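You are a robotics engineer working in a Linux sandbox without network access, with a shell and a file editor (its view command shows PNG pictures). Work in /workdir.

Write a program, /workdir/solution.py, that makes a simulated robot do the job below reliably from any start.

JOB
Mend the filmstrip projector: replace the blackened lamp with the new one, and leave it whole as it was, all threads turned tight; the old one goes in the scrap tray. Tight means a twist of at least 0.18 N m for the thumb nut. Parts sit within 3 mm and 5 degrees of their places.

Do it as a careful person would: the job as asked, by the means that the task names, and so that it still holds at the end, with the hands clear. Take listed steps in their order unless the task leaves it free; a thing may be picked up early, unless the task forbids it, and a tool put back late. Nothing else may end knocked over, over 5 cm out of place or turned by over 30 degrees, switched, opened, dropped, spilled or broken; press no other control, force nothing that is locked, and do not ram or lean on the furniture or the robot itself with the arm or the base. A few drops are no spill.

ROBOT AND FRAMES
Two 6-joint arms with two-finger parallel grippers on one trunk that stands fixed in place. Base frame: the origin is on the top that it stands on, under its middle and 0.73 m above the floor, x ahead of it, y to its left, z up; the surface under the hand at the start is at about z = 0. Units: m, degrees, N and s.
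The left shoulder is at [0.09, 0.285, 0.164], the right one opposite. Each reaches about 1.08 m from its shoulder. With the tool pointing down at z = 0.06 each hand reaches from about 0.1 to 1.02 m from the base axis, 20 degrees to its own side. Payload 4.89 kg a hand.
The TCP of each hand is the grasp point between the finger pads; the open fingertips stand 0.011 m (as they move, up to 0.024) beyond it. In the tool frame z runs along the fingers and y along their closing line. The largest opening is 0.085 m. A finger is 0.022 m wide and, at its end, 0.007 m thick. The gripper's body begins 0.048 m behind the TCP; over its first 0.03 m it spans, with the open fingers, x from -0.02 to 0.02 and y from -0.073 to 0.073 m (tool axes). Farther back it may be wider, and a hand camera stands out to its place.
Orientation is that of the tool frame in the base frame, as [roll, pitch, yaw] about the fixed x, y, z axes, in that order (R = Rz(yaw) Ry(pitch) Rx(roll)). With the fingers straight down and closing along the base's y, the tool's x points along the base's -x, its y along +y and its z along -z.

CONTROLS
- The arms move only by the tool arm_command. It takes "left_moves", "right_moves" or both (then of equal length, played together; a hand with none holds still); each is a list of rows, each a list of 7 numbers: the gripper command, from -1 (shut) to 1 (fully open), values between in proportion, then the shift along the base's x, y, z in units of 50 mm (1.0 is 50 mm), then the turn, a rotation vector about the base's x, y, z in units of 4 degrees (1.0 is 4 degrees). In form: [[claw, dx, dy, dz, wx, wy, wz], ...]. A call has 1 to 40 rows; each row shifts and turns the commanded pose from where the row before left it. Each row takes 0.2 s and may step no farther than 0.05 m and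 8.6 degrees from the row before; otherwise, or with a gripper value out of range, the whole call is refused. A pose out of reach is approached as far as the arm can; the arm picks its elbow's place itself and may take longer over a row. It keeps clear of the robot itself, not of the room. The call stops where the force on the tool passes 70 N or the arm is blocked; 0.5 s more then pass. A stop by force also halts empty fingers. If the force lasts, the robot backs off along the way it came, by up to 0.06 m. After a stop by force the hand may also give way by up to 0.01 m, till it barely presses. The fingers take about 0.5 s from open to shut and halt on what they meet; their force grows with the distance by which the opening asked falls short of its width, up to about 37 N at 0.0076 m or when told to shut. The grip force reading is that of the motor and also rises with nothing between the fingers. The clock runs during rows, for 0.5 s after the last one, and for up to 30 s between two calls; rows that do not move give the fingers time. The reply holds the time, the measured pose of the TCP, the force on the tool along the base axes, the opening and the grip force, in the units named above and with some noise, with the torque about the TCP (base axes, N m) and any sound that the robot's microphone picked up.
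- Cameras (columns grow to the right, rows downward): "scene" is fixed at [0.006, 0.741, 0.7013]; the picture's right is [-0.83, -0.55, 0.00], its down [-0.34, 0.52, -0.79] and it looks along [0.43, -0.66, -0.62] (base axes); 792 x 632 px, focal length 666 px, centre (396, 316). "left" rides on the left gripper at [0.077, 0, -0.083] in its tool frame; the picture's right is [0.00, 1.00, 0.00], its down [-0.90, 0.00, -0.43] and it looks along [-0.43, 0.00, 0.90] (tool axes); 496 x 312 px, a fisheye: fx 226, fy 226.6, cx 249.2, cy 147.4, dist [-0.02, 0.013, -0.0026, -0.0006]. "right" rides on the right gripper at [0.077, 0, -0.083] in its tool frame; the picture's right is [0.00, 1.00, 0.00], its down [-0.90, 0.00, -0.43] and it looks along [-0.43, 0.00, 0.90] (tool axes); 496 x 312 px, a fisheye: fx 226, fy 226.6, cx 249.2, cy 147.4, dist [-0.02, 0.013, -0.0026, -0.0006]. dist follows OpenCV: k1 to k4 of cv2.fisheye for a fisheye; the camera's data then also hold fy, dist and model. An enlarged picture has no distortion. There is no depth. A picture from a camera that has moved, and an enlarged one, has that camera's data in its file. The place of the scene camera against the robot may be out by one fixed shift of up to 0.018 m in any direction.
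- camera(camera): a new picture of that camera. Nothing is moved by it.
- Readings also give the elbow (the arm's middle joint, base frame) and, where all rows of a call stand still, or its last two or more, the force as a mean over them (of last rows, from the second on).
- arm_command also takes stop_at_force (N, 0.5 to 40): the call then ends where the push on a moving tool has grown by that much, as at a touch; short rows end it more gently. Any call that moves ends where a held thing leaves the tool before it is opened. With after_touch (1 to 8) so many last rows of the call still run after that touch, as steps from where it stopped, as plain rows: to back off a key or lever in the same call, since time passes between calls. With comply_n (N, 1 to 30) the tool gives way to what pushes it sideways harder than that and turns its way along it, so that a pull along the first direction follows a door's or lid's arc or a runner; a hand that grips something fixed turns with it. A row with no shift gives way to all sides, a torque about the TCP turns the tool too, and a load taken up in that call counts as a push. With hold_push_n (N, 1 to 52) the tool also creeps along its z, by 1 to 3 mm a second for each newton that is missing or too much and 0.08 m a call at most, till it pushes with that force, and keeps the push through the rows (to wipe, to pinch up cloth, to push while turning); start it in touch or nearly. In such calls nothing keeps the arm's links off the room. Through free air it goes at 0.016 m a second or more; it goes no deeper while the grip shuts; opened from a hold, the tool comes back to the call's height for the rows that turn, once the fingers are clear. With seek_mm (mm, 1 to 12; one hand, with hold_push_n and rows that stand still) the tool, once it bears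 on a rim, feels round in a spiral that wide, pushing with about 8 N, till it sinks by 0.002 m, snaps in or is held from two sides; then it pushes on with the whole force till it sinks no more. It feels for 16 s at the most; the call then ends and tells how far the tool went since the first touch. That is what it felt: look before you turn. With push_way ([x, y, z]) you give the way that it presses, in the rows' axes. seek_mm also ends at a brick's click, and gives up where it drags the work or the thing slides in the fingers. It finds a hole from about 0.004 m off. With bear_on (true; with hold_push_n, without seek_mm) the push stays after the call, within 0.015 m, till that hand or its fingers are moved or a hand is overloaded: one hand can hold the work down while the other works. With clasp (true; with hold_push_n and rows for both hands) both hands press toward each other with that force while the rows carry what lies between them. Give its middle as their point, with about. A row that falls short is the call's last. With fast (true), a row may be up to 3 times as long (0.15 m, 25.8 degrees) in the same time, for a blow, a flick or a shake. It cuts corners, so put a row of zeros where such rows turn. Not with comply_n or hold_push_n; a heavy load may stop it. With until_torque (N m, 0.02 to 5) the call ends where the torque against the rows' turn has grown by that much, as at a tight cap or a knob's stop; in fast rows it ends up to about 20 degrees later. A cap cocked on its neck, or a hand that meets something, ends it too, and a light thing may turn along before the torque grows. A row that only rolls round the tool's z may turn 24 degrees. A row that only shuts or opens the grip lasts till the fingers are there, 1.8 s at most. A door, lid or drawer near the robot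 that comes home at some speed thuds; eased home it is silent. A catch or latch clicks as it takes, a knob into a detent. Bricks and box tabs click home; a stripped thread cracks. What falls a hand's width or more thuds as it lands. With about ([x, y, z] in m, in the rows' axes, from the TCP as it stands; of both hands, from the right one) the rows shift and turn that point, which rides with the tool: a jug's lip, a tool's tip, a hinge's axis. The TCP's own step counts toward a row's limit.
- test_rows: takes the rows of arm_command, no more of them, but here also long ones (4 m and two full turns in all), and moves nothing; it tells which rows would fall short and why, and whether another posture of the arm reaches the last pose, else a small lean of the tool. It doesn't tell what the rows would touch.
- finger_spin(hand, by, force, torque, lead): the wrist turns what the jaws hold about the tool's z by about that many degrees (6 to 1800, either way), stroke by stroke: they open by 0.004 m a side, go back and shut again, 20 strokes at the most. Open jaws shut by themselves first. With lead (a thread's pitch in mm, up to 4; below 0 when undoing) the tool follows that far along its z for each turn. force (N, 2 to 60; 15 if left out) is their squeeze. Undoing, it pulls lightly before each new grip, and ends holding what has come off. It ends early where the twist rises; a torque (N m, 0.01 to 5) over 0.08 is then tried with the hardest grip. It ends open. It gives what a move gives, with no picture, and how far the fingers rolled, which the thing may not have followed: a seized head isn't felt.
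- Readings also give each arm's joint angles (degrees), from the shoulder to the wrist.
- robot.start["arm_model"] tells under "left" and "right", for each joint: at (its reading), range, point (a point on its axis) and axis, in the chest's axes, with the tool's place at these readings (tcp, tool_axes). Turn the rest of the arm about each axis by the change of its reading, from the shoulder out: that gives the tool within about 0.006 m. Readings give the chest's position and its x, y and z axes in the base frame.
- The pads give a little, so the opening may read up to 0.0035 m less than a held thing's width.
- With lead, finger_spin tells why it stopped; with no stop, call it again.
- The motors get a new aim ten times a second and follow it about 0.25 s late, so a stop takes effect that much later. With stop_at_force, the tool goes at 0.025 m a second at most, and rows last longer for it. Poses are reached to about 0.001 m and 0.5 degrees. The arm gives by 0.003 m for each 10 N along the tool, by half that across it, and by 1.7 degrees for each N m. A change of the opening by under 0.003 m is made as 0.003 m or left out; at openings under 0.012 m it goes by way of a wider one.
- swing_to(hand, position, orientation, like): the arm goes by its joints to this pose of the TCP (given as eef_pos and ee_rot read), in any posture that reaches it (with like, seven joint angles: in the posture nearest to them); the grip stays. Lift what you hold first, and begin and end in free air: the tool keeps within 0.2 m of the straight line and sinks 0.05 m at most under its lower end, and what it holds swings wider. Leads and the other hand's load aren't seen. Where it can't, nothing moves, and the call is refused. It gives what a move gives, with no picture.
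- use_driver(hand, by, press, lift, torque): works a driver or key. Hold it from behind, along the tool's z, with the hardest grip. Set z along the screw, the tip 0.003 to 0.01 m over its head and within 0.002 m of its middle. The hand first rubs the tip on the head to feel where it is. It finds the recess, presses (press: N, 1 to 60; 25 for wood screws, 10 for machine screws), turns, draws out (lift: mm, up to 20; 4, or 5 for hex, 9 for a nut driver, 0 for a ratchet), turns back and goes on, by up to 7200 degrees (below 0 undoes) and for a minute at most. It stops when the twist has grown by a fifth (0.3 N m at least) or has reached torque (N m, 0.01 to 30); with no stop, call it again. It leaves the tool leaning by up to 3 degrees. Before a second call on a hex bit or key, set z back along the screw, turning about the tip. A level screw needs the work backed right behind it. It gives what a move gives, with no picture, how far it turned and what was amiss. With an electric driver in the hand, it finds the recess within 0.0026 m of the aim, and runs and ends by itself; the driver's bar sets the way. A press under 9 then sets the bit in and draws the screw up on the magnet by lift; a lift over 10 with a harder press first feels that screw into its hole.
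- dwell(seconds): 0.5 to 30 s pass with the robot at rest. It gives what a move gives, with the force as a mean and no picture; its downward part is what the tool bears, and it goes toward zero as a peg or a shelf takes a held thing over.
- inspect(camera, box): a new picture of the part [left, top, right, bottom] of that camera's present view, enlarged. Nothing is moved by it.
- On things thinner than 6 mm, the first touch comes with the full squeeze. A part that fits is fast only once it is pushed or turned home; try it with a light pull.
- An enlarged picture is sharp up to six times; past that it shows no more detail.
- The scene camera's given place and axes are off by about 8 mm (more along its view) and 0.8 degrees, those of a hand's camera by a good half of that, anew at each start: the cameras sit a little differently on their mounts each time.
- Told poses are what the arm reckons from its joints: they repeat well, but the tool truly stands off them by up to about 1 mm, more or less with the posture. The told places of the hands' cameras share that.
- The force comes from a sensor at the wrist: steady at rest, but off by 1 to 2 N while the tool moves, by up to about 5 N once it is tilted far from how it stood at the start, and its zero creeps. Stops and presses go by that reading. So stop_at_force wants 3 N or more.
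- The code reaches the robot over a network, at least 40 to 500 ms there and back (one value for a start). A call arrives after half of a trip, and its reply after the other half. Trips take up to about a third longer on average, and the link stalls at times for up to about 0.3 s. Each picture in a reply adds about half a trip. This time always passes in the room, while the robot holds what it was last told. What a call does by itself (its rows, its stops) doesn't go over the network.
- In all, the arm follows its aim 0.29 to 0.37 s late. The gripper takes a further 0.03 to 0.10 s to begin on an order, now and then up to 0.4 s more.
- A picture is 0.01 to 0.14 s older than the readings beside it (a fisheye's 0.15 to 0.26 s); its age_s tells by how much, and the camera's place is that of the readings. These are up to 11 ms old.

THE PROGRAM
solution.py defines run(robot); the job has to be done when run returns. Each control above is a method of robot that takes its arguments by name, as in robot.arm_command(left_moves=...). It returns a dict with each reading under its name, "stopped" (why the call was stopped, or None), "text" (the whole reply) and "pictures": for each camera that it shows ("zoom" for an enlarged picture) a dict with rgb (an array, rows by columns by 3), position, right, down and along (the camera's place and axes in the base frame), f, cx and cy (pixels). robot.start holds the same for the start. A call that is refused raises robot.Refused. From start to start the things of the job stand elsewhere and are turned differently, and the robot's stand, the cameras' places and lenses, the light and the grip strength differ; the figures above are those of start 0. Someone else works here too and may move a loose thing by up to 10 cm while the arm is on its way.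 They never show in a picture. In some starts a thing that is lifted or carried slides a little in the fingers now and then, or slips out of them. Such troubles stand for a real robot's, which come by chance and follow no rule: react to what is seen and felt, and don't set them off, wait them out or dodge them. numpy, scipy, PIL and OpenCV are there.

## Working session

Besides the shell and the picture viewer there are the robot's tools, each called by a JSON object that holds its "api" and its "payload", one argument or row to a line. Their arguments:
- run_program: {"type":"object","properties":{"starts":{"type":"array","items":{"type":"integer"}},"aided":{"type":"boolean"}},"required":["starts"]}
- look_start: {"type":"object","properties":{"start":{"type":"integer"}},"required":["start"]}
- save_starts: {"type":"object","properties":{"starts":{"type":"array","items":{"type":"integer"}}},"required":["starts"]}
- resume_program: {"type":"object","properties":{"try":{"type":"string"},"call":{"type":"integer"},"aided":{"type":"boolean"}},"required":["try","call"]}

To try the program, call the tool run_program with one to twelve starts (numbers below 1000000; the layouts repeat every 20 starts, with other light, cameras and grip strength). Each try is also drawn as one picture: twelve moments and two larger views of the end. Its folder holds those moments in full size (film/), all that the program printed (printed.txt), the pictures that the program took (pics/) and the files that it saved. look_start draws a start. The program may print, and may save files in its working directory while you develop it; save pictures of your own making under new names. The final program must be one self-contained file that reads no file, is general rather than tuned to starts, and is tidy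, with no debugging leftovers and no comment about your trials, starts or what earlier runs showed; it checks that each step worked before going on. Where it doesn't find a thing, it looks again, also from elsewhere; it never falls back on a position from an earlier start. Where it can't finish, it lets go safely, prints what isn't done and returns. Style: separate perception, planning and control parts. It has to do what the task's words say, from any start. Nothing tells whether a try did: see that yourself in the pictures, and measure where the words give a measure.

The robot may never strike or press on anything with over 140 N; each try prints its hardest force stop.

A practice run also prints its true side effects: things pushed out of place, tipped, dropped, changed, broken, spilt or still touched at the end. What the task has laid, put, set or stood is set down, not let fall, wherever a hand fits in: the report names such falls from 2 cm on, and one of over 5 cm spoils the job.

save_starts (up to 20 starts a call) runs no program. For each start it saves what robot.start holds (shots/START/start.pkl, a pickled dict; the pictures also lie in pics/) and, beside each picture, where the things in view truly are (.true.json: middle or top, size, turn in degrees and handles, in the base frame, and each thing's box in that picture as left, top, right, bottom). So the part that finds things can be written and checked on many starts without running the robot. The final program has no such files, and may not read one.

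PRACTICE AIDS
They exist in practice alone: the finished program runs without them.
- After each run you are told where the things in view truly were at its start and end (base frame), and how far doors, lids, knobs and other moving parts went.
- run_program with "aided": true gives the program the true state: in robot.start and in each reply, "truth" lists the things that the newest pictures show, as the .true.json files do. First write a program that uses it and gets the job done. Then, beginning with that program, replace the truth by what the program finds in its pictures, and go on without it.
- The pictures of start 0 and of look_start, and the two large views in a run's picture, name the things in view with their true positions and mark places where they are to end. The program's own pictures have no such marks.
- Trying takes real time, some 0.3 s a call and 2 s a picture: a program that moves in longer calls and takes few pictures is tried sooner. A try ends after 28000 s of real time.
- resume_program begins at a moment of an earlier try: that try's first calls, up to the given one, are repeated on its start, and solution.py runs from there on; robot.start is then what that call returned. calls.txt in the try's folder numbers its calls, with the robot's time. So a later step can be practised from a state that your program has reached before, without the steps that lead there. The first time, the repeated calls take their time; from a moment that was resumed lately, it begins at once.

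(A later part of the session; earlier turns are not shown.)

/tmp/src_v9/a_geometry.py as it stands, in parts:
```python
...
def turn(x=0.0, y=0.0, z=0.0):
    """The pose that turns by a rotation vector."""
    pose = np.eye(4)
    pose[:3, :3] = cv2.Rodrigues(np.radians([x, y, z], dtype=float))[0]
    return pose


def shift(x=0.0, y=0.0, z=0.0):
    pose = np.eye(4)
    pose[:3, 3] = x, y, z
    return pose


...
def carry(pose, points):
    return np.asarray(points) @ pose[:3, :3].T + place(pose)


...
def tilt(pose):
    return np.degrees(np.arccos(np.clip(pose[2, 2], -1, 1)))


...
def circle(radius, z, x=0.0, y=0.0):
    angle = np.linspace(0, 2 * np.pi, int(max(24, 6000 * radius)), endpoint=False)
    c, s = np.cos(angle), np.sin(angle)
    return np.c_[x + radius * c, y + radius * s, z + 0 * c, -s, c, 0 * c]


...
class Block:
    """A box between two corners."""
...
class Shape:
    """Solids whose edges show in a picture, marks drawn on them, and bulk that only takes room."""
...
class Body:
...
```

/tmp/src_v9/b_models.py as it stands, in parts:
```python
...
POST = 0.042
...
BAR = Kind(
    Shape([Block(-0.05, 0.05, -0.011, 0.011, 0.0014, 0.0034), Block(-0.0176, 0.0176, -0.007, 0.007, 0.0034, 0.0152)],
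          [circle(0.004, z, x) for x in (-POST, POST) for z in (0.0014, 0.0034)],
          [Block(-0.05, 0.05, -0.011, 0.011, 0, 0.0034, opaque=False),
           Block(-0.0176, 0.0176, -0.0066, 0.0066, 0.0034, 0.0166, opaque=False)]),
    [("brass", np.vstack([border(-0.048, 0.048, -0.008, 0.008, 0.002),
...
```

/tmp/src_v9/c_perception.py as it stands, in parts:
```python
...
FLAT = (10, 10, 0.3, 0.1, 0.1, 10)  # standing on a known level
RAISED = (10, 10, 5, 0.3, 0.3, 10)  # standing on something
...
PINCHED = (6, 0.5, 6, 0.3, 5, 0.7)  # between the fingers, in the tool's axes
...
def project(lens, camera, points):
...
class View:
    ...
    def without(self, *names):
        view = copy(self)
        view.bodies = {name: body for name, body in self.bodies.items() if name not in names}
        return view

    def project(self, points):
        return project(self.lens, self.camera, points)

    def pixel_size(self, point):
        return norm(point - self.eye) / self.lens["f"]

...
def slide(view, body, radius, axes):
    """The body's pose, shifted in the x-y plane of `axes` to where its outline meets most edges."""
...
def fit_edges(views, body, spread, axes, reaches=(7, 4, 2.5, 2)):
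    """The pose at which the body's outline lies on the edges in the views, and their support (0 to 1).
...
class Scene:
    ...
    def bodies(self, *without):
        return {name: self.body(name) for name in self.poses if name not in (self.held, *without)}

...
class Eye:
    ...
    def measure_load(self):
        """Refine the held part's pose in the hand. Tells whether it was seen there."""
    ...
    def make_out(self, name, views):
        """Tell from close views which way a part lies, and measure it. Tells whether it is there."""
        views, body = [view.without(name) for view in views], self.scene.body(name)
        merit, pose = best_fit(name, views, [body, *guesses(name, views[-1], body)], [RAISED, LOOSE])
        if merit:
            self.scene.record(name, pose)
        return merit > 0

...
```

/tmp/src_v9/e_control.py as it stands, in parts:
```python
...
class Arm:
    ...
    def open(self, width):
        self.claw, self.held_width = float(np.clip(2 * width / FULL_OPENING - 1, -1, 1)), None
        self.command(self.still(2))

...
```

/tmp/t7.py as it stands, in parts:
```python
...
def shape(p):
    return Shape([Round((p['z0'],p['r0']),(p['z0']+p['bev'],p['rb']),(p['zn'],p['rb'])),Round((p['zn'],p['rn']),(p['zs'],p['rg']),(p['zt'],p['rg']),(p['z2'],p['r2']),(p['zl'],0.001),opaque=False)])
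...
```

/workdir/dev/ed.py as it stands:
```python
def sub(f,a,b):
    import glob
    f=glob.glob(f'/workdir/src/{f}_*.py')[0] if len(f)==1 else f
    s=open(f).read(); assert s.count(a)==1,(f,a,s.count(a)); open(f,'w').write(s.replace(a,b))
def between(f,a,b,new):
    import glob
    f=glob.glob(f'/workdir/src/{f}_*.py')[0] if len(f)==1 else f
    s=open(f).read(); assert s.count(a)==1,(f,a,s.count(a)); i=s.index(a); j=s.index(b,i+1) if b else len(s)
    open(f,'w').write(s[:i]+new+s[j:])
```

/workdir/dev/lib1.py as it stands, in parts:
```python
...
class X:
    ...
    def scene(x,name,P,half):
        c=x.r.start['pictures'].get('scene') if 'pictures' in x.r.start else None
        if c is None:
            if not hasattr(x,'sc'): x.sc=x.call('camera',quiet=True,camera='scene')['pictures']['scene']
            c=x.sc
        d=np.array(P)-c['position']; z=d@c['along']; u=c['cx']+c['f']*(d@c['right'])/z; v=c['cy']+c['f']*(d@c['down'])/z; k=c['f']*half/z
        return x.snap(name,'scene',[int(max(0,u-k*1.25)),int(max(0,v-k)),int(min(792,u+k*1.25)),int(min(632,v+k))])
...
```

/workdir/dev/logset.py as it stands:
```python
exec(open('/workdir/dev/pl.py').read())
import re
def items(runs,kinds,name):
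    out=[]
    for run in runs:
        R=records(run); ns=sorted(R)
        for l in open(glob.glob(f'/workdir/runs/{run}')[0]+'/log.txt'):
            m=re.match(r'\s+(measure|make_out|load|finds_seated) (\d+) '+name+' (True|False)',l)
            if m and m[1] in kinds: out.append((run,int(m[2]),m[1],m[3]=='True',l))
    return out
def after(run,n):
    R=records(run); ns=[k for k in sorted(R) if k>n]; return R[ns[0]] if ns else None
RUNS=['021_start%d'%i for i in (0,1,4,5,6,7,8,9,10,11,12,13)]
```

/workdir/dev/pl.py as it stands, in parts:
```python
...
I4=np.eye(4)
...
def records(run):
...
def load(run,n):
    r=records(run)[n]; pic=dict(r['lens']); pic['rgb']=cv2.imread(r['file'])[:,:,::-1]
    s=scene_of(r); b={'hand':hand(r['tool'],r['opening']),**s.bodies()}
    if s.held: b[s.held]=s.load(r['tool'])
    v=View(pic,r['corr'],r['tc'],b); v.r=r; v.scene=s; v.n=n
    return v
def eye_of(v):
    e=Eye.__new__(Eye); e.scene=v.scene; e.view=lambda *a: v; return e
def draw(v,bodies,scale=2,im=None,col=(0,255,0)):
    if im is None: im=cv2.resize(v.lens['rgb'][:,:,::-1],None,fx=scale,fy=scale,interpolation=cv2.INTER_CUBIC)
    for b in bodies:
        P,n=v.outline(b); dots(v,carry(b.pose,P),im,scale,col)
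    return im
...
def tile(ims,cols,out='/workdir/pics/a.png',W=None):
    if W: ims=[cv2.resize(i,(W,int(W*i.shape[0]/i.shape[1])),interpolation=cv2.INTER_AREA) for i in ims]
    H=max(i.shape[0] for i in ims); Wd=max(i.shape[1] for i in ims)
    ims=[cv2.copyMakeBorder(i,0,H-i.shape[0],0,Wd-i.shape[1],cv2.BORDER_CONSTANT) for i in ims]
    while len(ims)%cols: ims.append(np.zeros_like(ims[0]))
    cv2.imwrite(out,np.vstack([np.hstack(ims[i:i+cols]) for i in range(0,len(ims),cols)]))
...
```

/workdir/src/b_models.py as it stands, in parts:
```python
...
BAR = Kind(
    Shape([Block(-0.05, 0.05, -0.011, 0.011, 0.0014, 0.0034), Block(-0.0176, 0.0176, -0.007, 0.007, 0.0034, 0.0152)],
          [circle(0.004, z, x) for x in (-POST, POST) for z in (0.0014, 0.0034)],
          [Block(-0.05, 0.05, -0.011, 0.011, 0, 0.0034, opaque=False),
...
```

View /workdir/pics/a.png

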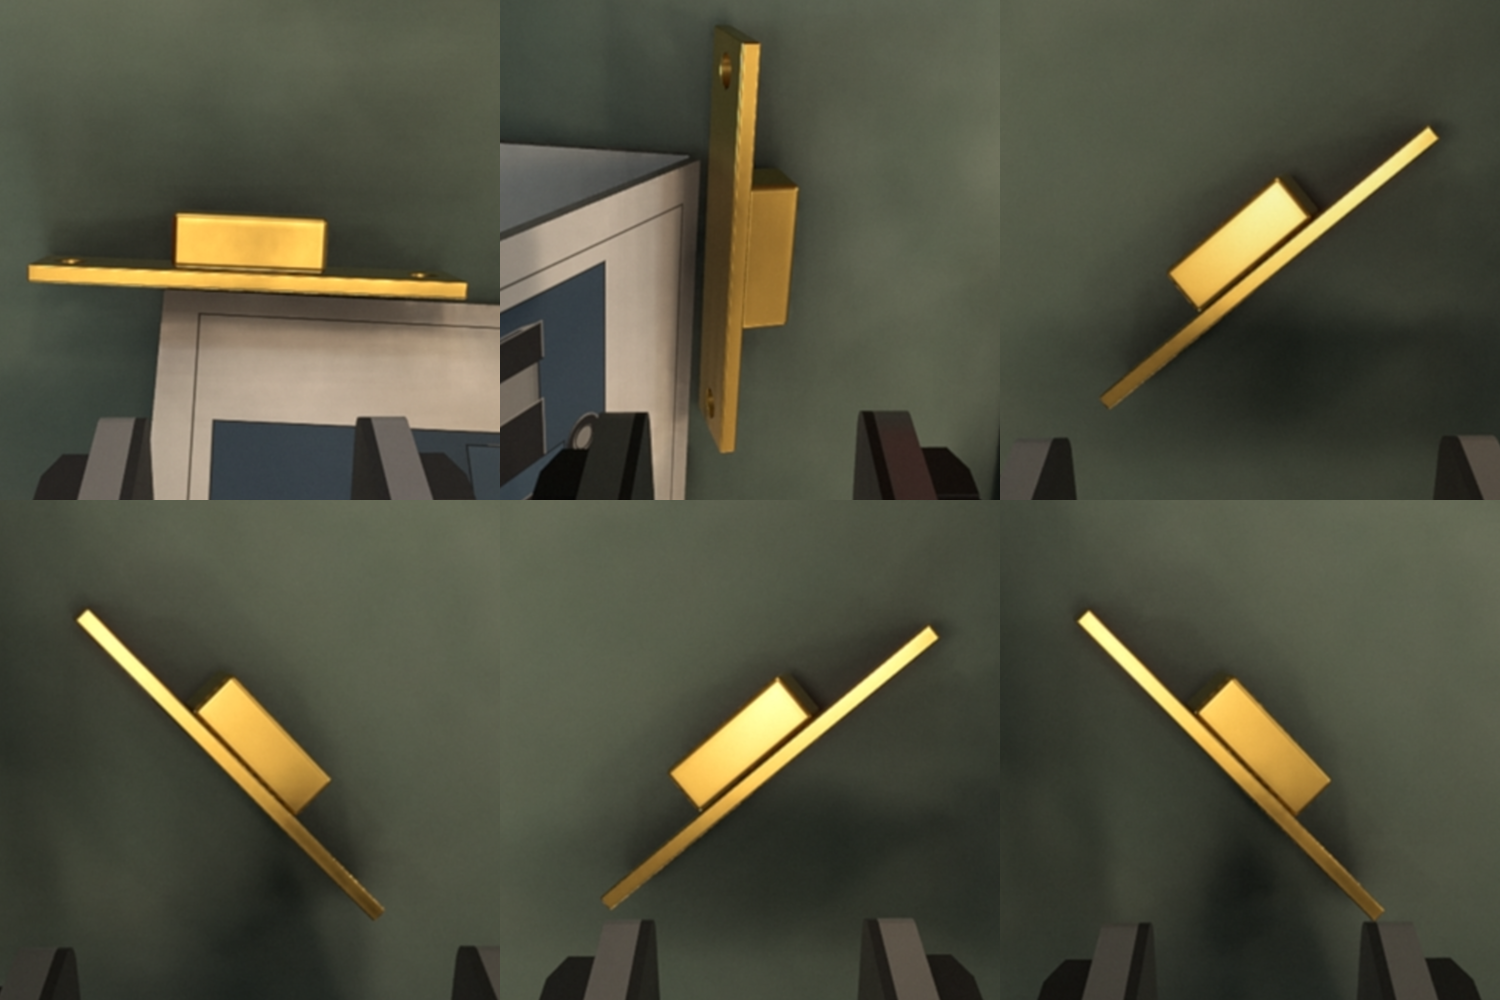

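```bash
cd /workdir; cat dev/dimfit.py | head -50; cat dev/dims3.py | head -40; ls -d runs/*/pics | tr '\n' ' '
```

```text
def dimfit(make,par,items,steps=(2,1,0.5,0.25),fixed=()):
    """items: (view, pose). par in mm"""
    par=dict(par)
    def score(p,reach):
        sh=make({k:v/1000 for k,v in p.items()}); tot=0;n=0
        for v,T in items:
            P,nn=v.outline(Body(sh,T))
            if len(P)==0: continue
            o,c=v.edge_offsets(v.project(carry(T,P)),nn,reach)
            tot+=np.sum(c*np.exp(-(o/reach*1.5)**2)); n+=len(P)
        return tot/max(n,1)
    for st in steps:
        reach=max(2,int(3*st)); best=score(par,reach)
        for rep in range(3):
            ch=False
            for k in par:
                if k in fixed: continue
                for sg in(1,-1):
                    while True:
                        q=dict(par); q[k]+=sg*st; s=score(q,reach)
                        if s>best+1e-4: best,par,ch=s,q,True
                        else: break
            if not ch: break
    print('%.2f'%best,par); return par
exec(open('/workdir/dev/pl.py').read()); exec(open('/workdir/dev/dimfit.py').read())
corr=pickle.load(open('/workdir/dev/corr.pkl','rb'))
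P0=shift(0.3303,0.1198,-0.0005)
def L(f): return load('runs/'+f+'.pkl',corr[2])
def posefit(v,sh,T,sp=(3,3,.5,.1,.1,3),re=(12,8,5,3,2)):
    r=fit_edges([v],[sh],lambda x,v:[T@nudge(x)],sp,re); print(r.values.round(2),'%.2f'%r.support); return T@nudge(r.values)
bar=lambda p:Shape([Block(-p['l'],p['l'],-p['w'],p['w'],0,p['t']),Block(-p['bl'],p['bl'],-.007,.007,p['t'],.017)],[circle(p['r'],p['t'],x) for x in(-POST,POST)])
pb=dict(l=50,w=11,t=3,bl=18,r=4)
mm=lambda p:{k:v/1000 for k,v in p.items()}
ims=[]
it=[(L('006_start2/014_bar'),shift(.19,.12,0)),(L('006_start2/002_bar'),P0@shift(z=.112)),(L('005_start2/037_open'),P0@shift(z=.112))]
for k in range(2):
    it=[(v,posefit(v,bar(mm(pb)),T)) for v,T in it]; pb=dimfit(bar,pb,it,(1,.5,.25))
ims+=[draw(v,[Body(bar(mm(pb)),T)],1.1) for v,T in it[:2]]
ch=lambda p:Shape([Round((0,p['r']),(.075,p['r']))],[circle(p['r'],p['c']),circle(p['r'],p['f'])])
pc=dict(r=22,c=58,f=5)
it=[(L('006_start2/031_chim'),shift(.171,.02,0)),(L('006_start2/017_chim'),P0@shift(z=.036)),(L('006_start2/025_chimheld'),shift(.33,.12,.166))]
for k in range(2):
    it=[(v,posefit(v,ch(mm(pc)),T,(3,3,2,.1,.1,.01))) for v,T in it]; pc=dimfit(ch,pc,it,(2,1,.5,.25))
ims+=[draw(v,[Body(ch(mm(pc)),T)],1.1) for v,T in it]
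la=lambda p:Shape([Round((0,p['rb']),(p['b'],p['rb'])),Round((p['b'],p['rb']),(p['s'],p['r']),(p['u'],p['r']),(p['v'],p['rv']),(.062,p['rt']))])
pl=dict(rb=8,b=18,s=24,r=12.3,u=52,v=59,rv=9,rt=3)
it=[(L('011_start2/015_pre'),shift(.341,-.09,.0123)@turn(y=-90)),(L('011_start2/027_stand'),shift(.311,-.089,0)),(L('011_start2/029_top'),shift(.311,-.089,0)),(L('010_start2/020_new'),shift(.292,-.143,.0223)@turn(z=-27)@turn(y=90)@shift(z=-.031))]
for k in range(2):
    it=[(v,posefit(v,la(mm(pl)),T,(3,3,3,3,3,.01),(20,12,8,5,3,2))) for v,T in it]; pl=dimfit(la,pl,it,(1,.5,.25))
ims+=[draw(v,[Body(la(mm(pl)),T)],1.1) for v,T in it]
v=L('005_start2/002_nutheld'); T=posefit(v,NUT,v.tool@shift(z=.0235)@turn(x=180),(3,3,3,1,1,.01),(20,12,8,5,3,2)); print(inv(v.tool)@T); ims.append(draw(v,[Body(NUT,T)],1.1))
for f in('006_start2/005_barheld','005_start2/026_hoodheld'):
    v=L(f); b=v.blockers[0]; v.blockers=[]; ims.append(draw(v,[b],1.1))
tile(ims,4)
runs/038_start42/pics runs/038_start43/pics runs/038_start45/pics runs/038_start48/pics runs/038_start49/pics runs/038_start51/pics runs/039_start42/pics runs/040_start48/pics runs/041_start49/pics runs/042_start52/pics runs/042_start53/pics runs/042_start54/pics runs/042_start55/pics runs/042_start56/pics runs/042_start57/pics runs/042_start58/pics runs/042_start59/pics runs/042_start60/pics runs/042_start61/pics runs/042_start62/pics runs/042_start63/pics 
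```

```bash
cd /workdir; cat > dev/barset.py <<'E'
exec(open('/workdir/dev/logset.py').read())
RUNS=[os.path.basename(os.path.dirname(p)) for p in sorted(glob.glob('/workdir/runs/0[34]*/pics')) if p.split('/')[-2][:3] in ('038','042')]
out=[]
for run,n,kind,ok,l in items(RUNS,('measure','load','make_out'),'clamp bar'):
    R=records(run)
    if n not in R: continue
    r=R[n]; t=[x for x in r['truth'] or [] if 'bar' in x['name'] and 'centre' in x]
    a=after(run,n)
    if not t or a is None or not ok: continue
    t=t[0]
    if kind=='load':
        if a['held']!='clamp bar': continue
        T=r['tool']@a['in_hand']
    else: T=a['poses']['clamp bar']
    err=(carry(T,BAR.shape.middle)-t['centre'])*1000
    out.append(dict(run=run,n=n,kind=kind,T=T,t=t,err=err,mounted='clamp bar' in r['mounted']))
pickle.dump(out,open('/tmp/barset.pkl','wb'))
import collections
print(collections.Counter((o['kind'],o['mounted'],int(round(o['t'].get('tilt',0)/30)*30)) for o in out))
E
python dev/barset.py
```

```text
Counter({('load', False, 0): 44, ('measure', True, 0): 35, ('measure', False, 0): 32, ('make_out', False, 120): 28, ('make_out', False, 0): 16, ('measure', False, 120): 13, ('load', False, 120): 10, ('load', False, 90): 4, ('load', False, 30): 2, ('measure', False, 180): 1, ('load', False, 180): 1})
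```

```bash
cd /workdir; cat > /tmp/b2.py <<'E'
exec(open('/workdir/dev/pl.py').read())
S=pickle.load(open('/tmp/barset.pkl','rb'))
ims=[]
pick=[o for o in S if o['kind']=='measure' and o['mounted']][::9][:3]+[o for o in S if o['kind']=='measure' and not o['mounted'] and o['t']['tilt']<10][::9][:3]+[o for o in S if o['kind']=='load' and o['t']['tilt']<10][::14][:3]+[o for o in S if o['kind']=='load' and o['t']['tilt']>80][::5][:3]
for o in pick:
    v=load(o['run'],o['n']).without('clamp bar'); b=Body(BAR.shape,o['T'])
    im=draw(v,[b],3)
    u=(v.project(b.middle)*3).astype(int); h=int(0.06/v.pixel_size(b.middle)*3)
    ims.append(cv2.resize(cv2.getRectSubPix(im,(2*h,h),tuple(map(float,u))),(660,330),interpolation=cv2.INTER_AREA))
tile(ims,3)
E
python /tmp/b2.py
```

```text
(no output)
```

View /workdir/pics/a.png

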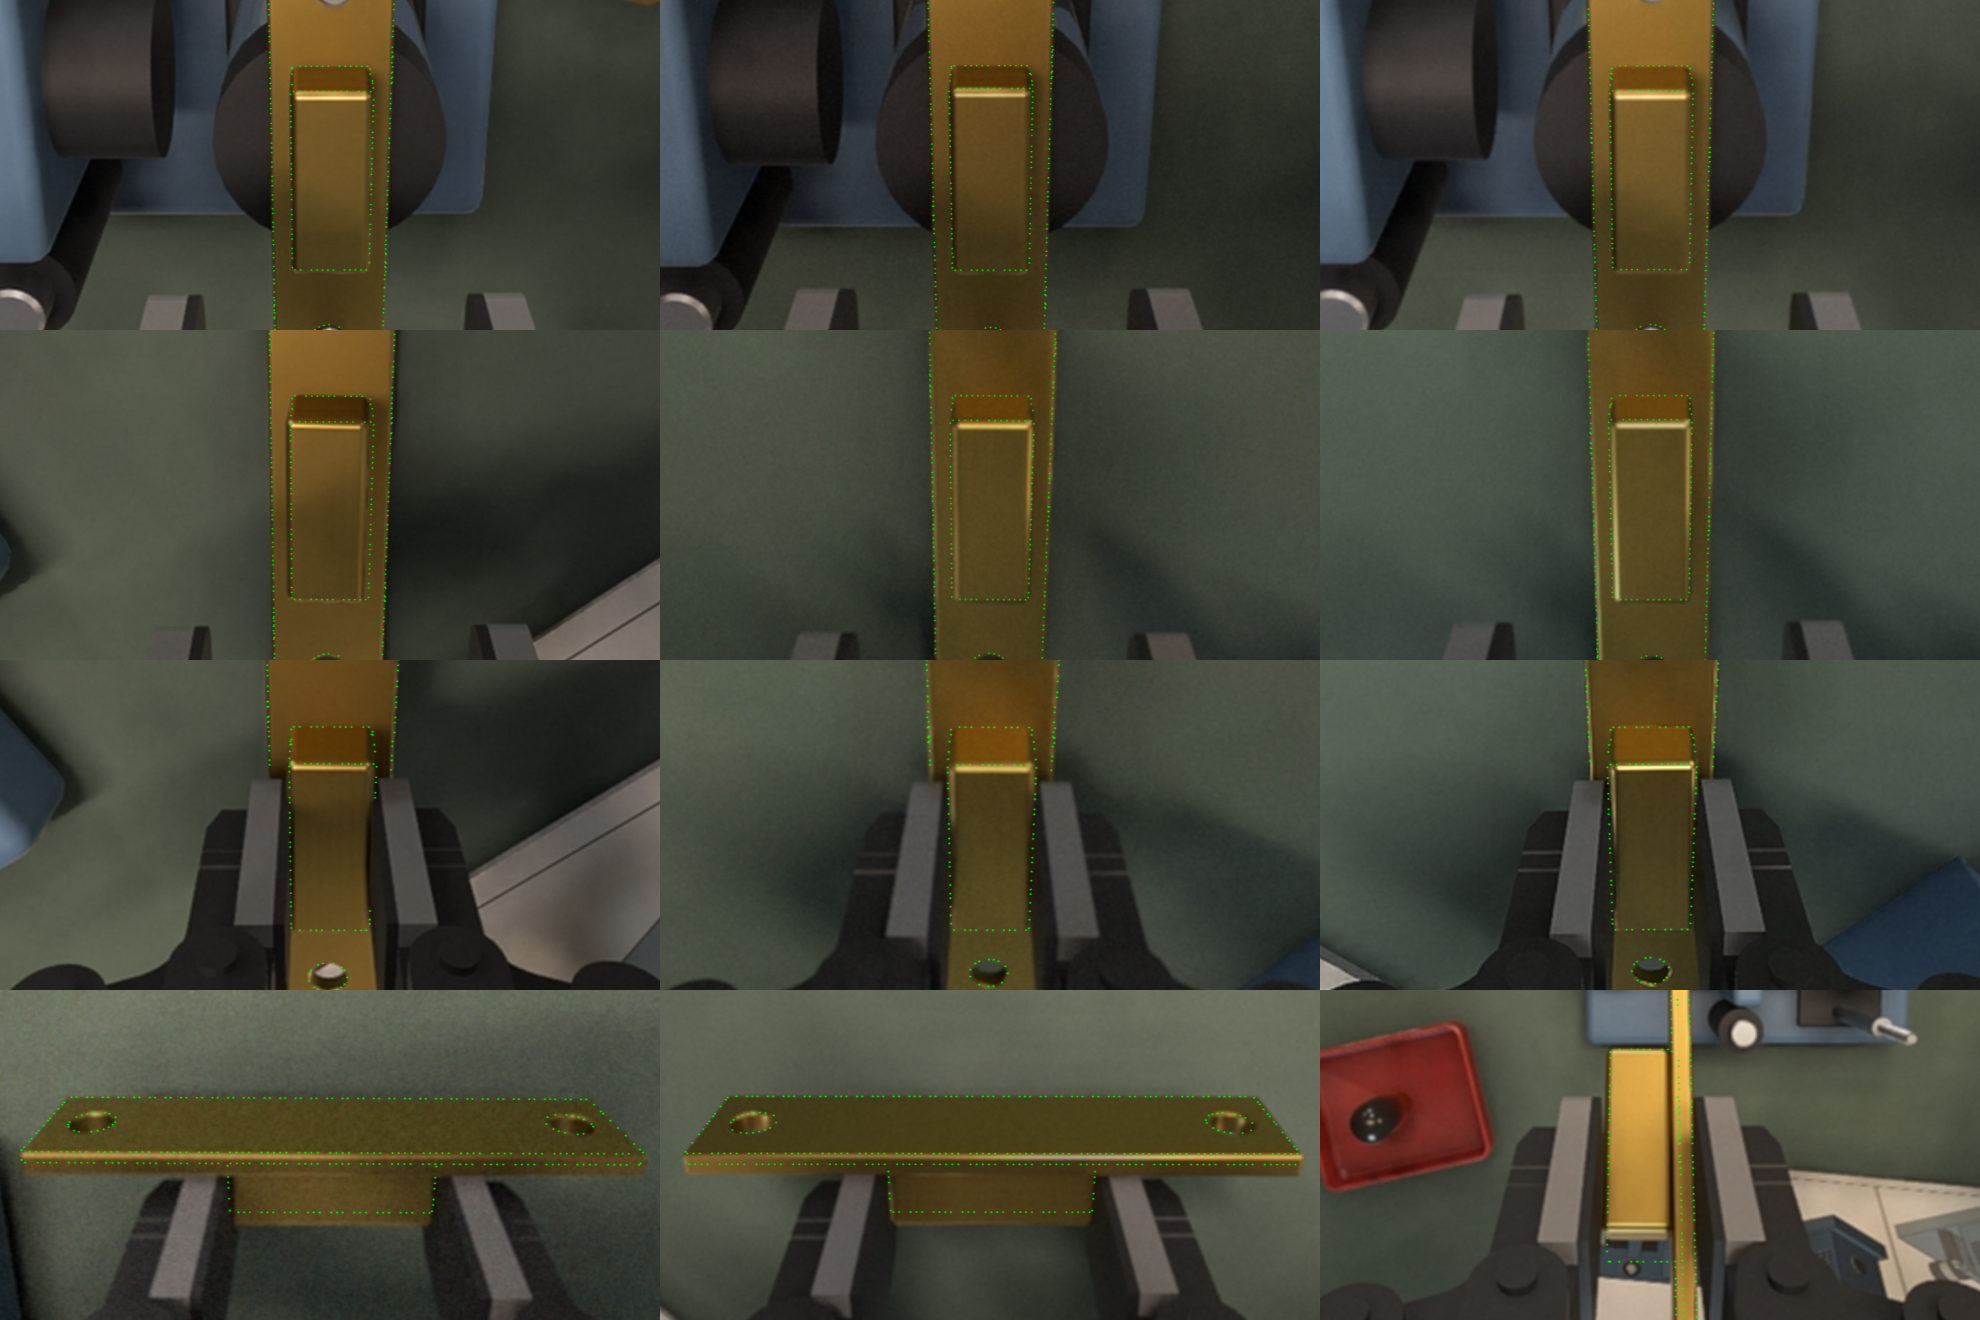

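```bash
cd /workdir; cat > /tmp/b3.py <<'E'
exec(open('/workdir/dev/pl.py').read())
S=pickle.load(open('/tmp/barset.pkl','rb'))
def mk(p0,p1,top,bl=17.8,bw=7,w=11,l=50):
    p0,p1,top,bl,bw,w,l=np.array([p0,p1,top,bl,bw,w,l])/1000
    return Shape([Block(-l,l,-w,w,p0,p1),Block(-bl,bl,-bw,bw,p1,top)],[circle(0.004,z,x) for x in (-POST,POST) for z in (p0,p1)],
      [Block(-0.05, 0.05, -0.011, 0.011, 0, 0.0034, opaque=False),Block(-0.0176, 0.0176, -0.0066, 0.0066, 0.0034, 0.0166, opaque=False)])
C={'now':BAR.shape,'0/4/17':mk(0,4,17),'.3/3.7/16.7':mk(.3,3.7,16.7),'.5/3.5/16.4':mk(.5,3.5,16.4),'0/3/17':mk(0,3,17),'.3/3.7/16':mk(.3,3.7,16)}
import collections
res=collections.defaultdict(list)
for o in S:
    t=o['t']; cls=('side' if 60<t['tilt']<150 else 'up' if t['tilt']<10 else 'other')+'-'+o['kind']+('M' if o['mounted'] else '')
    if cls.startswith('other'): continue
    v=load(o['run'],o['n']).without('clamp bar'); T=o['T']
    if cls.startswith('side'):
        T=shift(*(np.array(t['centre'])-carry(T,(0,0,.0085))))@T
        if o['kind']!='load':
            ax=np.cross([0,0,1],T[:3,2]); ax/=norm(ax); piv=shift(*t['centre']); T=piv@turn(*ax*(t['tilt']-tilt(T)))@inv(piv)@T
    for k,sh in C.items():
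        if o['kind']=='load':
            tool=v.bodies['hand'].pose; P=slide(v,Body(sh,T),0.004,tool); P,s=fit_edges([v],Body(sh,P),PINCHED,tool)
        else:
            P=slide(v,Body(sh,T),0.004,I4); P,s=fit_edges([v],Body(sh,P),FLAT if o['kind']=='measure' else RAISED,I4)
        e=(carry(P,(0,0,.0085))-t['centre'])*1000; d=(inv(o['T'])@P)[:3,3]*1000
        res[cls,k].append((s,*e,*d,tilt(P)-t['tilt']))
for (cls,k),r in sorted(res.items(),key=lambda x:x[0][0]):
    r=np.array(r); print('%-14s %-12s n%d sup %.2f min %.2f'%(cls,k,len(r),r[:,0].mean(),r[:,0].min()),'err',r[:,1:4].mean(0).round(1),'sd',r[:,1:4].std(0).round(1),'|dlocal|',np.abs(r[:,4:7]).mean(0).round(1),'dtilt %.1f'%np.abs(r[:,7]).mean())
E
time python /tmp/b3.py
```

```text
side-load      now          n14 sup 0.55 min 0.41 err [-1.5 -0.1  3.2] sd [2.1 0.8 4.3] |dlocal| [1.2 4.  0.3] dtilt 2.5
side-load      0/4/17       n14 sup 0.70 min 0.60 err [ 0.6  0.7 -3.5] sd [1.9 0.6 3.5] |dlocal| [ 1.4 10.9  1.2] dtilt 1.4
side-load      .3/3.7/16.7  n14 sup 0.73 min 0.60 err [-0.1  0.4 -1.1] sd [1.2 0.5 2. ] |dlocal| [1.3 8.5 0.8] dtilt 1.7
side-load      .5/3.5/16.4  n14 sup 0.68 min 0.52 err [-0.5  0.1  0.3] sd [0.9 0.7 1.4] |dlocal| [1.3 7.1 0.6] dtilt 1.8
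side-load      0/3/17       n14 sup 0.65 min 0.49 err [-0.3  0.2 -0.2] sd [0.8 0.7 2. ] |dlocal| [1.1 7.4 1. ] dtilt 1.7
side-load      .3/3.7/16    n14 sup 0.73 min 0.59 err [-0.4  0.1  0.8] sd [0.6 0.5 0.6] |dlocal| [1.2 7.2 0.7] dtilt 1.4
side-make_out  now          n28 sup 0.48 min 0.34 err [-0.5 -0.1  0.3] sd [1.5 1.1 2.4] |dlocal| [0.4 2.2 0.9] dtilt 0.1
side-make_out  0/4/17       n28 sup 0.67 min 0.42 err [ 1.1  0.8 -4.3] sd [1.1 1.  2.6] |dlocal| [1.2 6.1 2.3] dtilt 0.1
side-make_out  .3/3.7/16.7  n28 sup 0.67 min 0.52 err [ 0.3  0.1 -1. ] sd [1.1 0.8 3.5] |dlocal| [0.6 4.4 1.2] dtilt 0.1
side-make_out  .5/3.5/16.4  n28 sup 0.64 min 0.44 err [-0.1 -0.   0.7] sd [0.8 0.8 2.9] |dlocal| [0.6 3.8 0.9] dtilt 0.1
side-make_out  0/3/17       n28 sup 0.57 min 0.46 err [ 0.3  0.7 -3. ] sd [0.9 1.  2.6] |dlocal| [0.7 4.8 2.1] dtilt 0.1
side-make_out  .3/3.7/16    n28 sup 0.67 min 0.55 err [-0.2 -0.5  2.4] sd [0.7 1.4 3.7] |dlocal| [0.7 4.  1. ] dtilt 0.1
side-measure   now          n13 sup 0.49 min 0.33 err [-0.7 -0.   0. ] sd [1.1 0.8 0.1] |dlocal| [0.7 7.7 2.2] dtilt 0.0
side-measure   0/4/17       n13 sup 0.61 min 0.36 err [-0.5  0.2 -0.1] sd [0.6 0.5 0. ] |dlocal| [0.7 7.8 2.9] dtilt 0.0
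side-measure   .3/3.7/16.7  n13 sup 0.67 min 0.61 err [-0.6  0.2 -0. ] sd [0.5 0.6 0. ] |dlocal| [0.7 7.7 3. ] dtilt 0.0
side-measure   .5/3.5/16.4  n13 sup 0.59 min 0.44 err [-0.4  0.2  0. ] sd [0.6 0.7 0. ] |dlocal| [0.9 7.7 3. ] dtilt 0.0
side-measure   0/3/17       n13 sup 0.56 min 0.46 err [-0.5 -0.1  0. ] sd [0.4 0.7 0.1] |dlocal| [0.9 7.5 3. ] dtilt 0.0
side-measure   .3/3.7/16    n13 sup 0.66 min 0.57 err [-0.5  0.2  0. ] sd [0.5 0.6 0.1] |dlocal| [0.8 7.7 2.9] dtilt 0.0
up-load        now          n44 sup 0.67 min 0.61 err [0.3 0.  0.6] sd [0.6 0.5 0.7] |dlocal| [0.  0.  0.1] dtilt 0.5
up-load        0/4/17       n44 sup 0.63 min 0.56 err [ 0.9  0.1 -1.3] sd [0.8 0.5 1. ] |dlocal| [0.8 0.1 1.9] dtilt 0.9
up-load        .3/3.7/16.7  n44 sup 0.63 min 0.57 err [ 0.8  0.1 -0.9] sd [0.7 0.5 0.9] |dlocal| [0.7 0.1 1.5] dtilt 0.9
up-load        .5/3.5/16.4  n44 sup 0.64 min 0.59 err [ 0.6  0.1 -0.4] sd [0.6 0.5 0.9] |dlocal| [0.5 0.1 1. ] dtilt 0.8
up-load        0/3/17       n44 sup 0.63 min 0.57 err [0.5 0.1 0.1] sd [0.6 0.5 0.9] |dlocal| [0.4 0.1 0.6] dtilt 1.0
up-load        .3/3.7/16    n44 sup 0.66 min 0.60 err [ 0.9  0.1 -0.8] sd [0.7 0.5 0.7] |dlocal| [0.7 0.1 1.4] dtilt 0.7
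up-make_out    now          n16 sup 0.69 min 0.58 err [ 0.5  0.4 -0.5] sd [0.5 0.7 0.7] |dlocal| [0.1 0.1 0.4] dtilt 0.9
up-make_out    0/4/17       n16 sup 0.61 min 0.53 err [ 0.5  0.2 -0.9] sd [0.6 0.6 0.6] |dlocal| [0.2 0.2 0.7] dtilt 0.8
up-make_out    .3/3.7/16.7  n16 sup 0.62 min 0.52 err [ 0.5  0.3 -0.6] sd [0.6 0.7 0.6] |dlocal| [0.2 0.2 0.6] dtilt 0.8
up-make_out    .5/3.5/16.4  n16 sup 0.63 min 0.52 err [ 0.5  0.3 -0.3] sd [0.6 0.7 0.6] |dlocal| [0.2 0.2 0.5] dtilt 0.8
up-make_out    0/3/17       n16 sup 0.62 min 0.52 err [ 0.5  0.5 -0.6] sd [0.7 0.6 1.3] |dlocal| [0.2 0.3 1. ] dtilt 0.8
up-make_out    .3/3.7/16    n16 sup 0.63 min 0.54 err [ 0.5  0.3 -0.5] sd [0.5 0.6 0.6] |dlocal| [0.2 0.2 0.5] dtilt 0.8
up-measure     now          n32 sup 0.72 min 0.68 err [ 0.4  0.3 -0.3] sd [0.5 0.5 0.4] |dlocal| [0.  0.  0.1] dtilt 0.5
up-measure     0/4/17       n32 sup 0.70 min 0.61 err [ 0.3  0.2 -0.3] sd [0.5 0.5 0.4] |dlocal| [0.2 0.1 0.1] dtilt 0.5
up-measure     .3/3.7/16.7  n32 sup 0.70 min 0.61 err [ 0.4  0.4 -0.3] sd [0.5 0.5 0.4] |dlocal| [0.2 0.1 0.1] dtilt 0.5
up-measure     .5/3.5/16.4  n32 sup 0.70 min 0.63 err [ 0.5  0.4 -0.3] sd [0.5 0.5 0.4] |dlocal| [0.2 0.1 0. ] dtilt 0.5
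up-measure     0/3/17       n32 sup 0.66 min 0.57 err [ 0.4  0.4 -0.2] sd [0.5 0.5 0.4] |dlocal| [0.2 0.1 0.1] dtilt 0.5
up-measure     .3/3.7/16    n32 sup 0.71 min 0.60 err [ 0.5  0.4 -0.3] sd [0.5 0.5 0.4] |dlocal| [0.2 0.1 0. ] dtilt 0.5
up-measureM    now          n35 sup 0.71 min 0.22 err [0.  0.2 1.4] sd [0.8 0.8 7.8] |dlocal| [0.1 0.1 0. ] dtilt 0.3
up-measureM    0/4/17       n35 sup 0.65 min 0.18 err [-0.2  0.3  1.3] sd [0.8 0.6 7.8] |dlocal| [0.4 0.1 0.1] dtilt 0.3
up-measureM    .3/3.7/16.7  n35 sup 0.67 min 0.23 err [0.1 0.3 1.3] sd [0.8 0.6 7.8] |dlocal| [0.3 0.1 0.1] dtilt 0.3
up-measureM    .5/3.5/16.4  n35 sup 0.69 min 0.23 err [0.1 0.3 1.3] sd [0.9 0.5 7.8] |dlocal| [0.3 0.1 0. ] dtilt 0.3
up-measureM    0/3/17       n35 sup 0.66 min 0.23 err [0.1 0.3 1.4] sd [0.8 0.5 7.8] |dlocal| [0.3 0.1 0.1] dtilt 0.3
up-measureM    .3/3.7/16    n35 sup 0.67 min 0.23 err [0.2 0.3 1.3] sd [0.8 0.6 7.8] |dlocal| [0.2 0.1 0. ] dtilt 0.3
real	1m6.486s
user	1m6.159s
sys	0m0.368s
```

```bash
cd /workdir; python - <<'E'
s=open('/tmp/b3.py').read()
i=s.index("C={"); j=s.index("\n",i)
s=s[:i]+"C={'now':BAR.shape,**{'/'.join(map(str,p)):mk(*p) for p in [(.3,3.4,16,17.6),(.3,3.4,15.6,17.6),(.2,3.5,16.2,17.6),(.3,3.5,16,17.8,7,11.1,50.1),(.3,3.7,16,17.6,7,11.1,50.1),(.2,3.6,16.2,17.7,6.8,11.1,50.1)]}}"+s[j:]
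s=s.replace("%-12s","%-28s").replace("'|dlocal|',np.abs(r[:,4:7]).mean(0).round(1),","")
open('/tmp/b4.py','w').write(s)
E
python /tmp/b4.py | grep -v "up-make\|measureM"
```

```text
side-load      now                          n14 sup 0.55 min 0.41 err [-1.5 -0.1  3.2] sd [2.1 0.8 4.3] dtilt 2.5
side-load      0.3/3.4/16/17.6              n14 sup 0.71 min 0.53 err [-0.5 -0.1  0.8] sd [0.6 0.8 1.4] dtilt 1.6
side-load      0.3/3.4/15.6/17.6            n14 sup 0.70 min 0.53 err [-0.6 -0.3  1.9] sd [0.5 1.1 1.9] dtilt 1.7
side-load      0.2/3.5/16.2/17.6            n14 sup 0.73 min 0.58 err [-0.1  0.1 -0.3] sd [1.  0.4 1.3] dtilt 1.7
side-load      0.3/3.5/16/17.8/7/11.1/50.1  n14 sup 0.71 min 0.54 err [-0.4 -0.   0.7] sd [0.6 0.7 0.9] dtilt 1.5
side-load      0.3/3.7/16/17.6/7/11.1/50.1  n14 sup 0.73 min 0.58 err [-0.4  0.1  0.4] sd [0.7 0.5 1.2] dtilt 1.5
side-load      0.2/3.6/16.2/17.7/6.8/11.1/50.1 n14 sup 0.73 min 0.59 err [-0.1  0.2 -0.5] sd [0.9 0.4 1.4] dtilt 1.5
side-make_out  now                          n28 sup 0.48 min 0.34 err [-0.5 -0.1  0.3] sd [1.5 1.1 2.4] dtilt 0.1
side-make_out  0.3/3.4/16/17.6              n28 sup 0.66 min 0.48 err [-0.2 -0.4  1.6] sd [0.7 1.5 3.2] dtilt 0.1
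side-make_out  0.3/3.4/15.6/17.6            n28 sup 0.63 min 0.41 err [-0.6 -0.3  2.7] sd [0.9 1.3 2.6] dtilt 0.1
side-make_out  0.2/3.5/16.2/17.6            n28 sup 0.68 min 0.52 err [ 0.  -0.2  0.6] sd [0.7 1.1 3.3] dtilt 0.1
side-make_out  0.3/3.5/16/17.8/7/11.1/50.1  n28 sup 0.66 min 0.51 err [-0.2 -0.4  2.2] sd [0.8 1.4 3.5] dtilt 0.1
side-make_out  0.3/3.7/16/17.6/7/11.1/50.1  n28 sup 0.67 min 0.54 err [-0.1 -0.4  1.9] sd [0.6 1.4 3.4] dtilt 0.1
side-make_out  0.2/3.6/16.2/17.7/6.8/11.1/50.1 n28 sup 0.68 min 0.55 err [ 0.2 -0.3  0.9] sd [0.7 1.2 3.8] dtilt 0.1
side-measure   now                          n13 sup 0.49 min 0.33 err [-0.7 -0.   0. ] sd [1.1 0.8 0.1] dtilt 0.0
side-measure   0.3/3.4/16/17.6              n13 sup 0.62 min 0.49 err [-0.5  0.2  0. ] sd [0.4 0.6 0.1] dtilt 0.0
side-measure   0.3/3.4/15.6/17.6            n13 sup 0.63 min 0.53 err [-0.5  0.2  0. ] sd [0.4 0.6 0.1] dtilt 0.0
side-measure   0.2/3.5/16.2/17.6            n13 sup 0.66 min 0.55 err [-0.6  0.1  0. ] sd [0.4 0.7 0. ] dtilt 0.0
side-measure   0.3/3.5/16/17.8/7/11.1/50.1  n13 sup 0.64 min 0.53 err [-0.5  0.3  0. ] sd [0.4 0.5 0.1] dtilt 0.0
side-measure   0.3/3.7/16/17.6/7/11.1/50.1  n13 sup 0.67 min 0.59 err [-0.5  0.2  0. ] sd [0.4 0.6 0. ] dtilt 0.0
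side-measure   0.2/3.6/16.2/17.7/6.8/11.1/50.1 n13 sup 0.67 min 0.56 err [-0.4  0.1  0. ] sd [0.6 0.7 0. ] dtilt 0.0
up-load        now                          n44 sup 0.67 min 0.61 err [0.3 0.  0.6] sd [0.6 0.5 0.7] dtilt 0.5
up-load        0.3/3.4/16/17.6              n44 sup 0.66 min 0.59 err [ 0.7  0.1 -0.5] sd [0.6 0.5 0.8] dtilt 0.8
up-load        0.3/3.4/15.6/17.6            n44 sup 0.66 min 0.59 err [ 0.7  0.1 -0.3] sd [0.6 0.5 0.7] dtilt 0.7
up-load        0.2/3.5/16.2/17.6            n44 sup 0.65 min 0.58 err [ 0.7  0.1 -0.7] sd [0.7 0.5 0.9] dtilt 0.9
up-load        0.3/3.5/16/17.8/7/11.1/50.1  n44 sup 0.66 min 0.56 err [ 1.1  0.2 -1.1] sd [0.6 0.5 0.7] dtilt 0.8
up-load        0.3/3.7/16/17.6/7/11.1/50.1  n44 sup 0.66 min 0.60 err [ 1.1  0.2 -1.3] sd [0.7 0.5 0.7] dtilt 0.8
up-load        0.2/3.6/16.2/17.7/6.8/11.1/50.1 n44 sup 0.67 min 0.62 err [ 1.2  0.1 -1.4] sd [0.7 0.5 0.7] dtilt 0.9
up-measure     now                          n32 sup 0.72 min 0.68 err [ 0.4  0.3 -0.3] sd [0.5 0.5 0.4] dtilt 0.5
up-measure     0.3/3.4/16/17.6              n32 sup 0.70 min 0.61 err [ 0.5  0.4 -0.3] sd [0.5 0.5 0.4] dtilt 0.5
up-measure     0.3/3.4/15.6/17.6            n32 sup 0.70 min 0.62 err [ 0.5  0.4 -0.3] sd [0.5 0.5 0.4] dtilt 0.5
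up-measure     0.2/3.5/16.2/17.6            n32 sup 0.71 min 0.63 err [ 0.4  0.3 -0.3] sd [0.5 0.5 0.4] dtilt 0.5
up-measure     0.3/3.5/16/17.8/7/11.1/50.1  n32 sup 0.72 min 0.56 err [ 0.5  0.5 -0.3] sd [0.5 0.5 0.4] dtilt 0.5
up-measure     0.3/3.7/16/17.6/7/11.1/50.1  n32 sup 0.69 min 0.56 err [ 0.4  0.4 -0.3] sd [0.5 0.5 0.4] dtilt 0.5
up-measure     0.2/3.6/16.2/17.7/6.8/11.1/50.1 n32 sup 0.73 min 0.58 err [ 0.5  0.3 -0.3] sd [0.5 0.5 0.4] dtilt 0.5
```

```bash
cd /workdir; python - <<'E'
exec(open('dev/ed.py').read())
sub('b',"""    Shape([Block(-0.05, 0.05, -0.011, 0.011, 0.0014, 0.0034), Block(-0.0176, 0.0176, -0.007, 0.007, 0.0034, 0.0152)],
          [circle(0.004, z, x) for x in (-POST, POST) for z in (0.0014, 0.0034)],""","""    Shape([Block(-0.05, 0.05, -0.011, 0.011, 0.0003, 0.0034), Block(-0.0176, 0.0176, -0.007, 0.007, 0.0034, 0.016)],
          [circle(0.004, z, x) for x in (-POST, POST) for z in (0.0003, 0.0034)],""")
E
cat > /tmp/b5.py <<'E'
exec(open('/workdir/dev/pl.py').read())
S=pickle.load(open('/tmp/barset.pkl','rb'))
M=[o for o in S if o['kind']=='make_out']
prev=None
for o in M:
    v=load(o['run'],o['n']); t=o['t']
    if prev and prev[0]==o['run'] and o['n']-prev[1].n<=6:
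        v.scene.poses['clamp bar']=prev[2]; views=[prev[1],v]
    else: views=[v]
    e=eye_of(v); ok=e.make_out('clamp bar',views); T=v.scene.poses['clamp bar']
    if len(views)==2: print(o['run'],o['n'],ok,'tilt %.0f/%d'%(tilt(T),t['tilt']),'err',((carry(T,(0,0,.0085))-t['centre'])*1000).round(1),'was',o['err'].round(1),'%.0f'%tilt(o['T']))
    prev=(o['run'],v,T) if len(views)==1 else None
for o in S:
    if o['kind']=='load' and o['t']['tilt']>10:
        v=load(o['run'],o['n']); e=eye_of(v); e.close_view=lambda *a:v; ok=e.measure_load(); T=v.r['tool']@v.scene.in_hand; t=o['t']
        print('load',o['run'],o['n'],ok,'tilt %.0f/%d'%(tilt(T),t['tilt']),'err',((carry(T,(0,0,.0085))-t['centre'])*1000).round(1),'was',o['err'].round(1))
E
python /tmp/b5.py
```

```text
038_start43 452 True tilt 0/0 err [1.  0.1 0.2] was [ 1.1  0.1 -0.5] 3
042_start52 311 True tilt 107/107 err [ 0.  -0.4  0.3] was [-0.3 -0.2  4.6] 109
042_start52 594 True tilt 107/107 err [0.5 0.2 0.6] was [-0.9  0.6 -0.4] 105
042_start52 683 True tilt 108/107 err [0.8 0.3 0.4] was [-1.3  0.4  1.1] 105
042_start52 727 True tilt 109/107 err [-0.4 -0.1  0.3] was [ 0.6 -0.6 -1.1] 107
042_start52 748 True tilt 108/107 err [-0.2  0.   0.6] was [ 0.6 -0.7 -1. ] 106
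042_start52 778 True tilt 0/0 err [ 1.   0.5 -0.5] was [ 0.9  0.4 -1. ] 0
042_start53 463 True tilt 0/0 err [ 0.3 -0.2  0.9] was [ 0.3 -0.3  0.9] 0
042_start55 470 True tilt 0/0 err [0.9 0.5 0.1] was [ 0.6  0.9 -0.7] 4
042_start55 495 True tilt 0/0 err [ 0.2  0.8 -0.5] was [ 0.2  0.7 -0.8] 0
042_start56 455 True tilt 107/107 err [-0.8  1.2  0.2] was [-2.1  0.1  1.5] 107
042_start56 486 True tilt 108/107 err [-0.2  0.4  0.5] was [-1.3 -0.8  0. ] 105
042_start56 513 True tilt 107/107 err [-0.7  1.4  0.4] was [-1.7  0.2 -0.3] 106
042_start56 561 True tilt 107/107 err [-0.7  0.3  0.1] was [-1.5  1.6 -0.6] 105
042_start56 588 True tilt 107/107 err [-0.8  0.8  0.5] was [-0.8  1.2 -0.6] 118
042_start56 618 True tilt 0/0 err [ 0.   1.3 -0.8] was [ 0.1  1.4 -0.7] 0
042_start59 254 True tilt 107/107 err [-0.5 -1.5  1.1] was [-0.4 -3.7  8.6] 107
042_start59 479 True tilt 107/107 err [-0.  -1.7  6.6] was [ 1.6  0.1 -0.1] 107
042_start59 575 True tilt 107/107 err [-0.8 -0.5  0.5] was [-3.2 -3.2 16. ] 111
042_start59 664 True tilt 107/107 err [-1.  -0.3  0.4] was [-0.8 -0.3  1.4] 118
042_start59 695 True tilt 0/0 err [-0.5 -0.4  0.3] was [-0.5 -0.5  0.2] 0
042_start61 388 True tilt 0/0 err [ 0.3 -0.3 -0.5] was [ 0.   0.1 -0.7] 5
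load 042_start52 694 True tilt 108/107 err [0.1 0.2 1. ] was [-1.7  0.2  0.5]
load 042_start52 698 True tilt 37/37 err [-0.3  0.3  1. ] was [-0.5 -0.2 -0.5]
load 042_start52 707 True tilt 109/107 err [ 0.7  1.1 -0.8] was [-1.2  0.3  1.7]
load 042_start52 759 True tilt 110/107 err [-0.7  0.4  0. ] was [ 0.4 -1.7  9.6]
load 042_start56 436 True tilt 178/180 err [ 0.   0.8 -1. ] was [-0.   0.8  0.6]
load 042_start56 466 True tilt 104/107 err [-0.9  0.6  0.7] was [-2.  -0.4  1.5]
load 042_start56 524 True tilt 108/107 err [-1.5  0.5  0.7] was [-2.6 -0.8 -0.1]
load 042_start56 529 True tilt 35/36 err [-0.1  1.5  0.6] was [-0.8  0.1 -1.1]
load 042_start56 539 True tilt 108/107 err [-0.4  0.4  1.4] was [-2.3  0.8  0.6]
load 042_start56 599 True tilt 109/107 err [-0.6  0.3  0.8] was [-1.   0.6  0.6]
load 042_start59 369 True tilt 107/108 err [-2.  -2.   6.7] was [-3.8 -4.8 18.6]
load 042_start59 378 True tilt 90/91 err [-3.8 -1.7 11.7] was [-3.1 -0.4 17.4]
load 042_start59 383 True tilt 90/91 err [-2.  -1.1 10.2] was [-2.4 -0.  17.6]
load 042_start59 389 True tilt 90/91 err [ 1.9 -0.8 14.4] was [-2.8  0.5 17.1]
load 042_start59 395 True tilt 90/91 err [ 1.5 -0.8 14.1] was [-5.1  0.4 17.9]
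load 042_start59 490 True tilt 108/107 err [-0.3 -0.3  1. ] was [ 1.2 -0.1  1. ]
load 042_start59 676 True tilt 111/107 err [ 0.  -0.1 -0.5] was [ 0.6  1.  -3.6]
```

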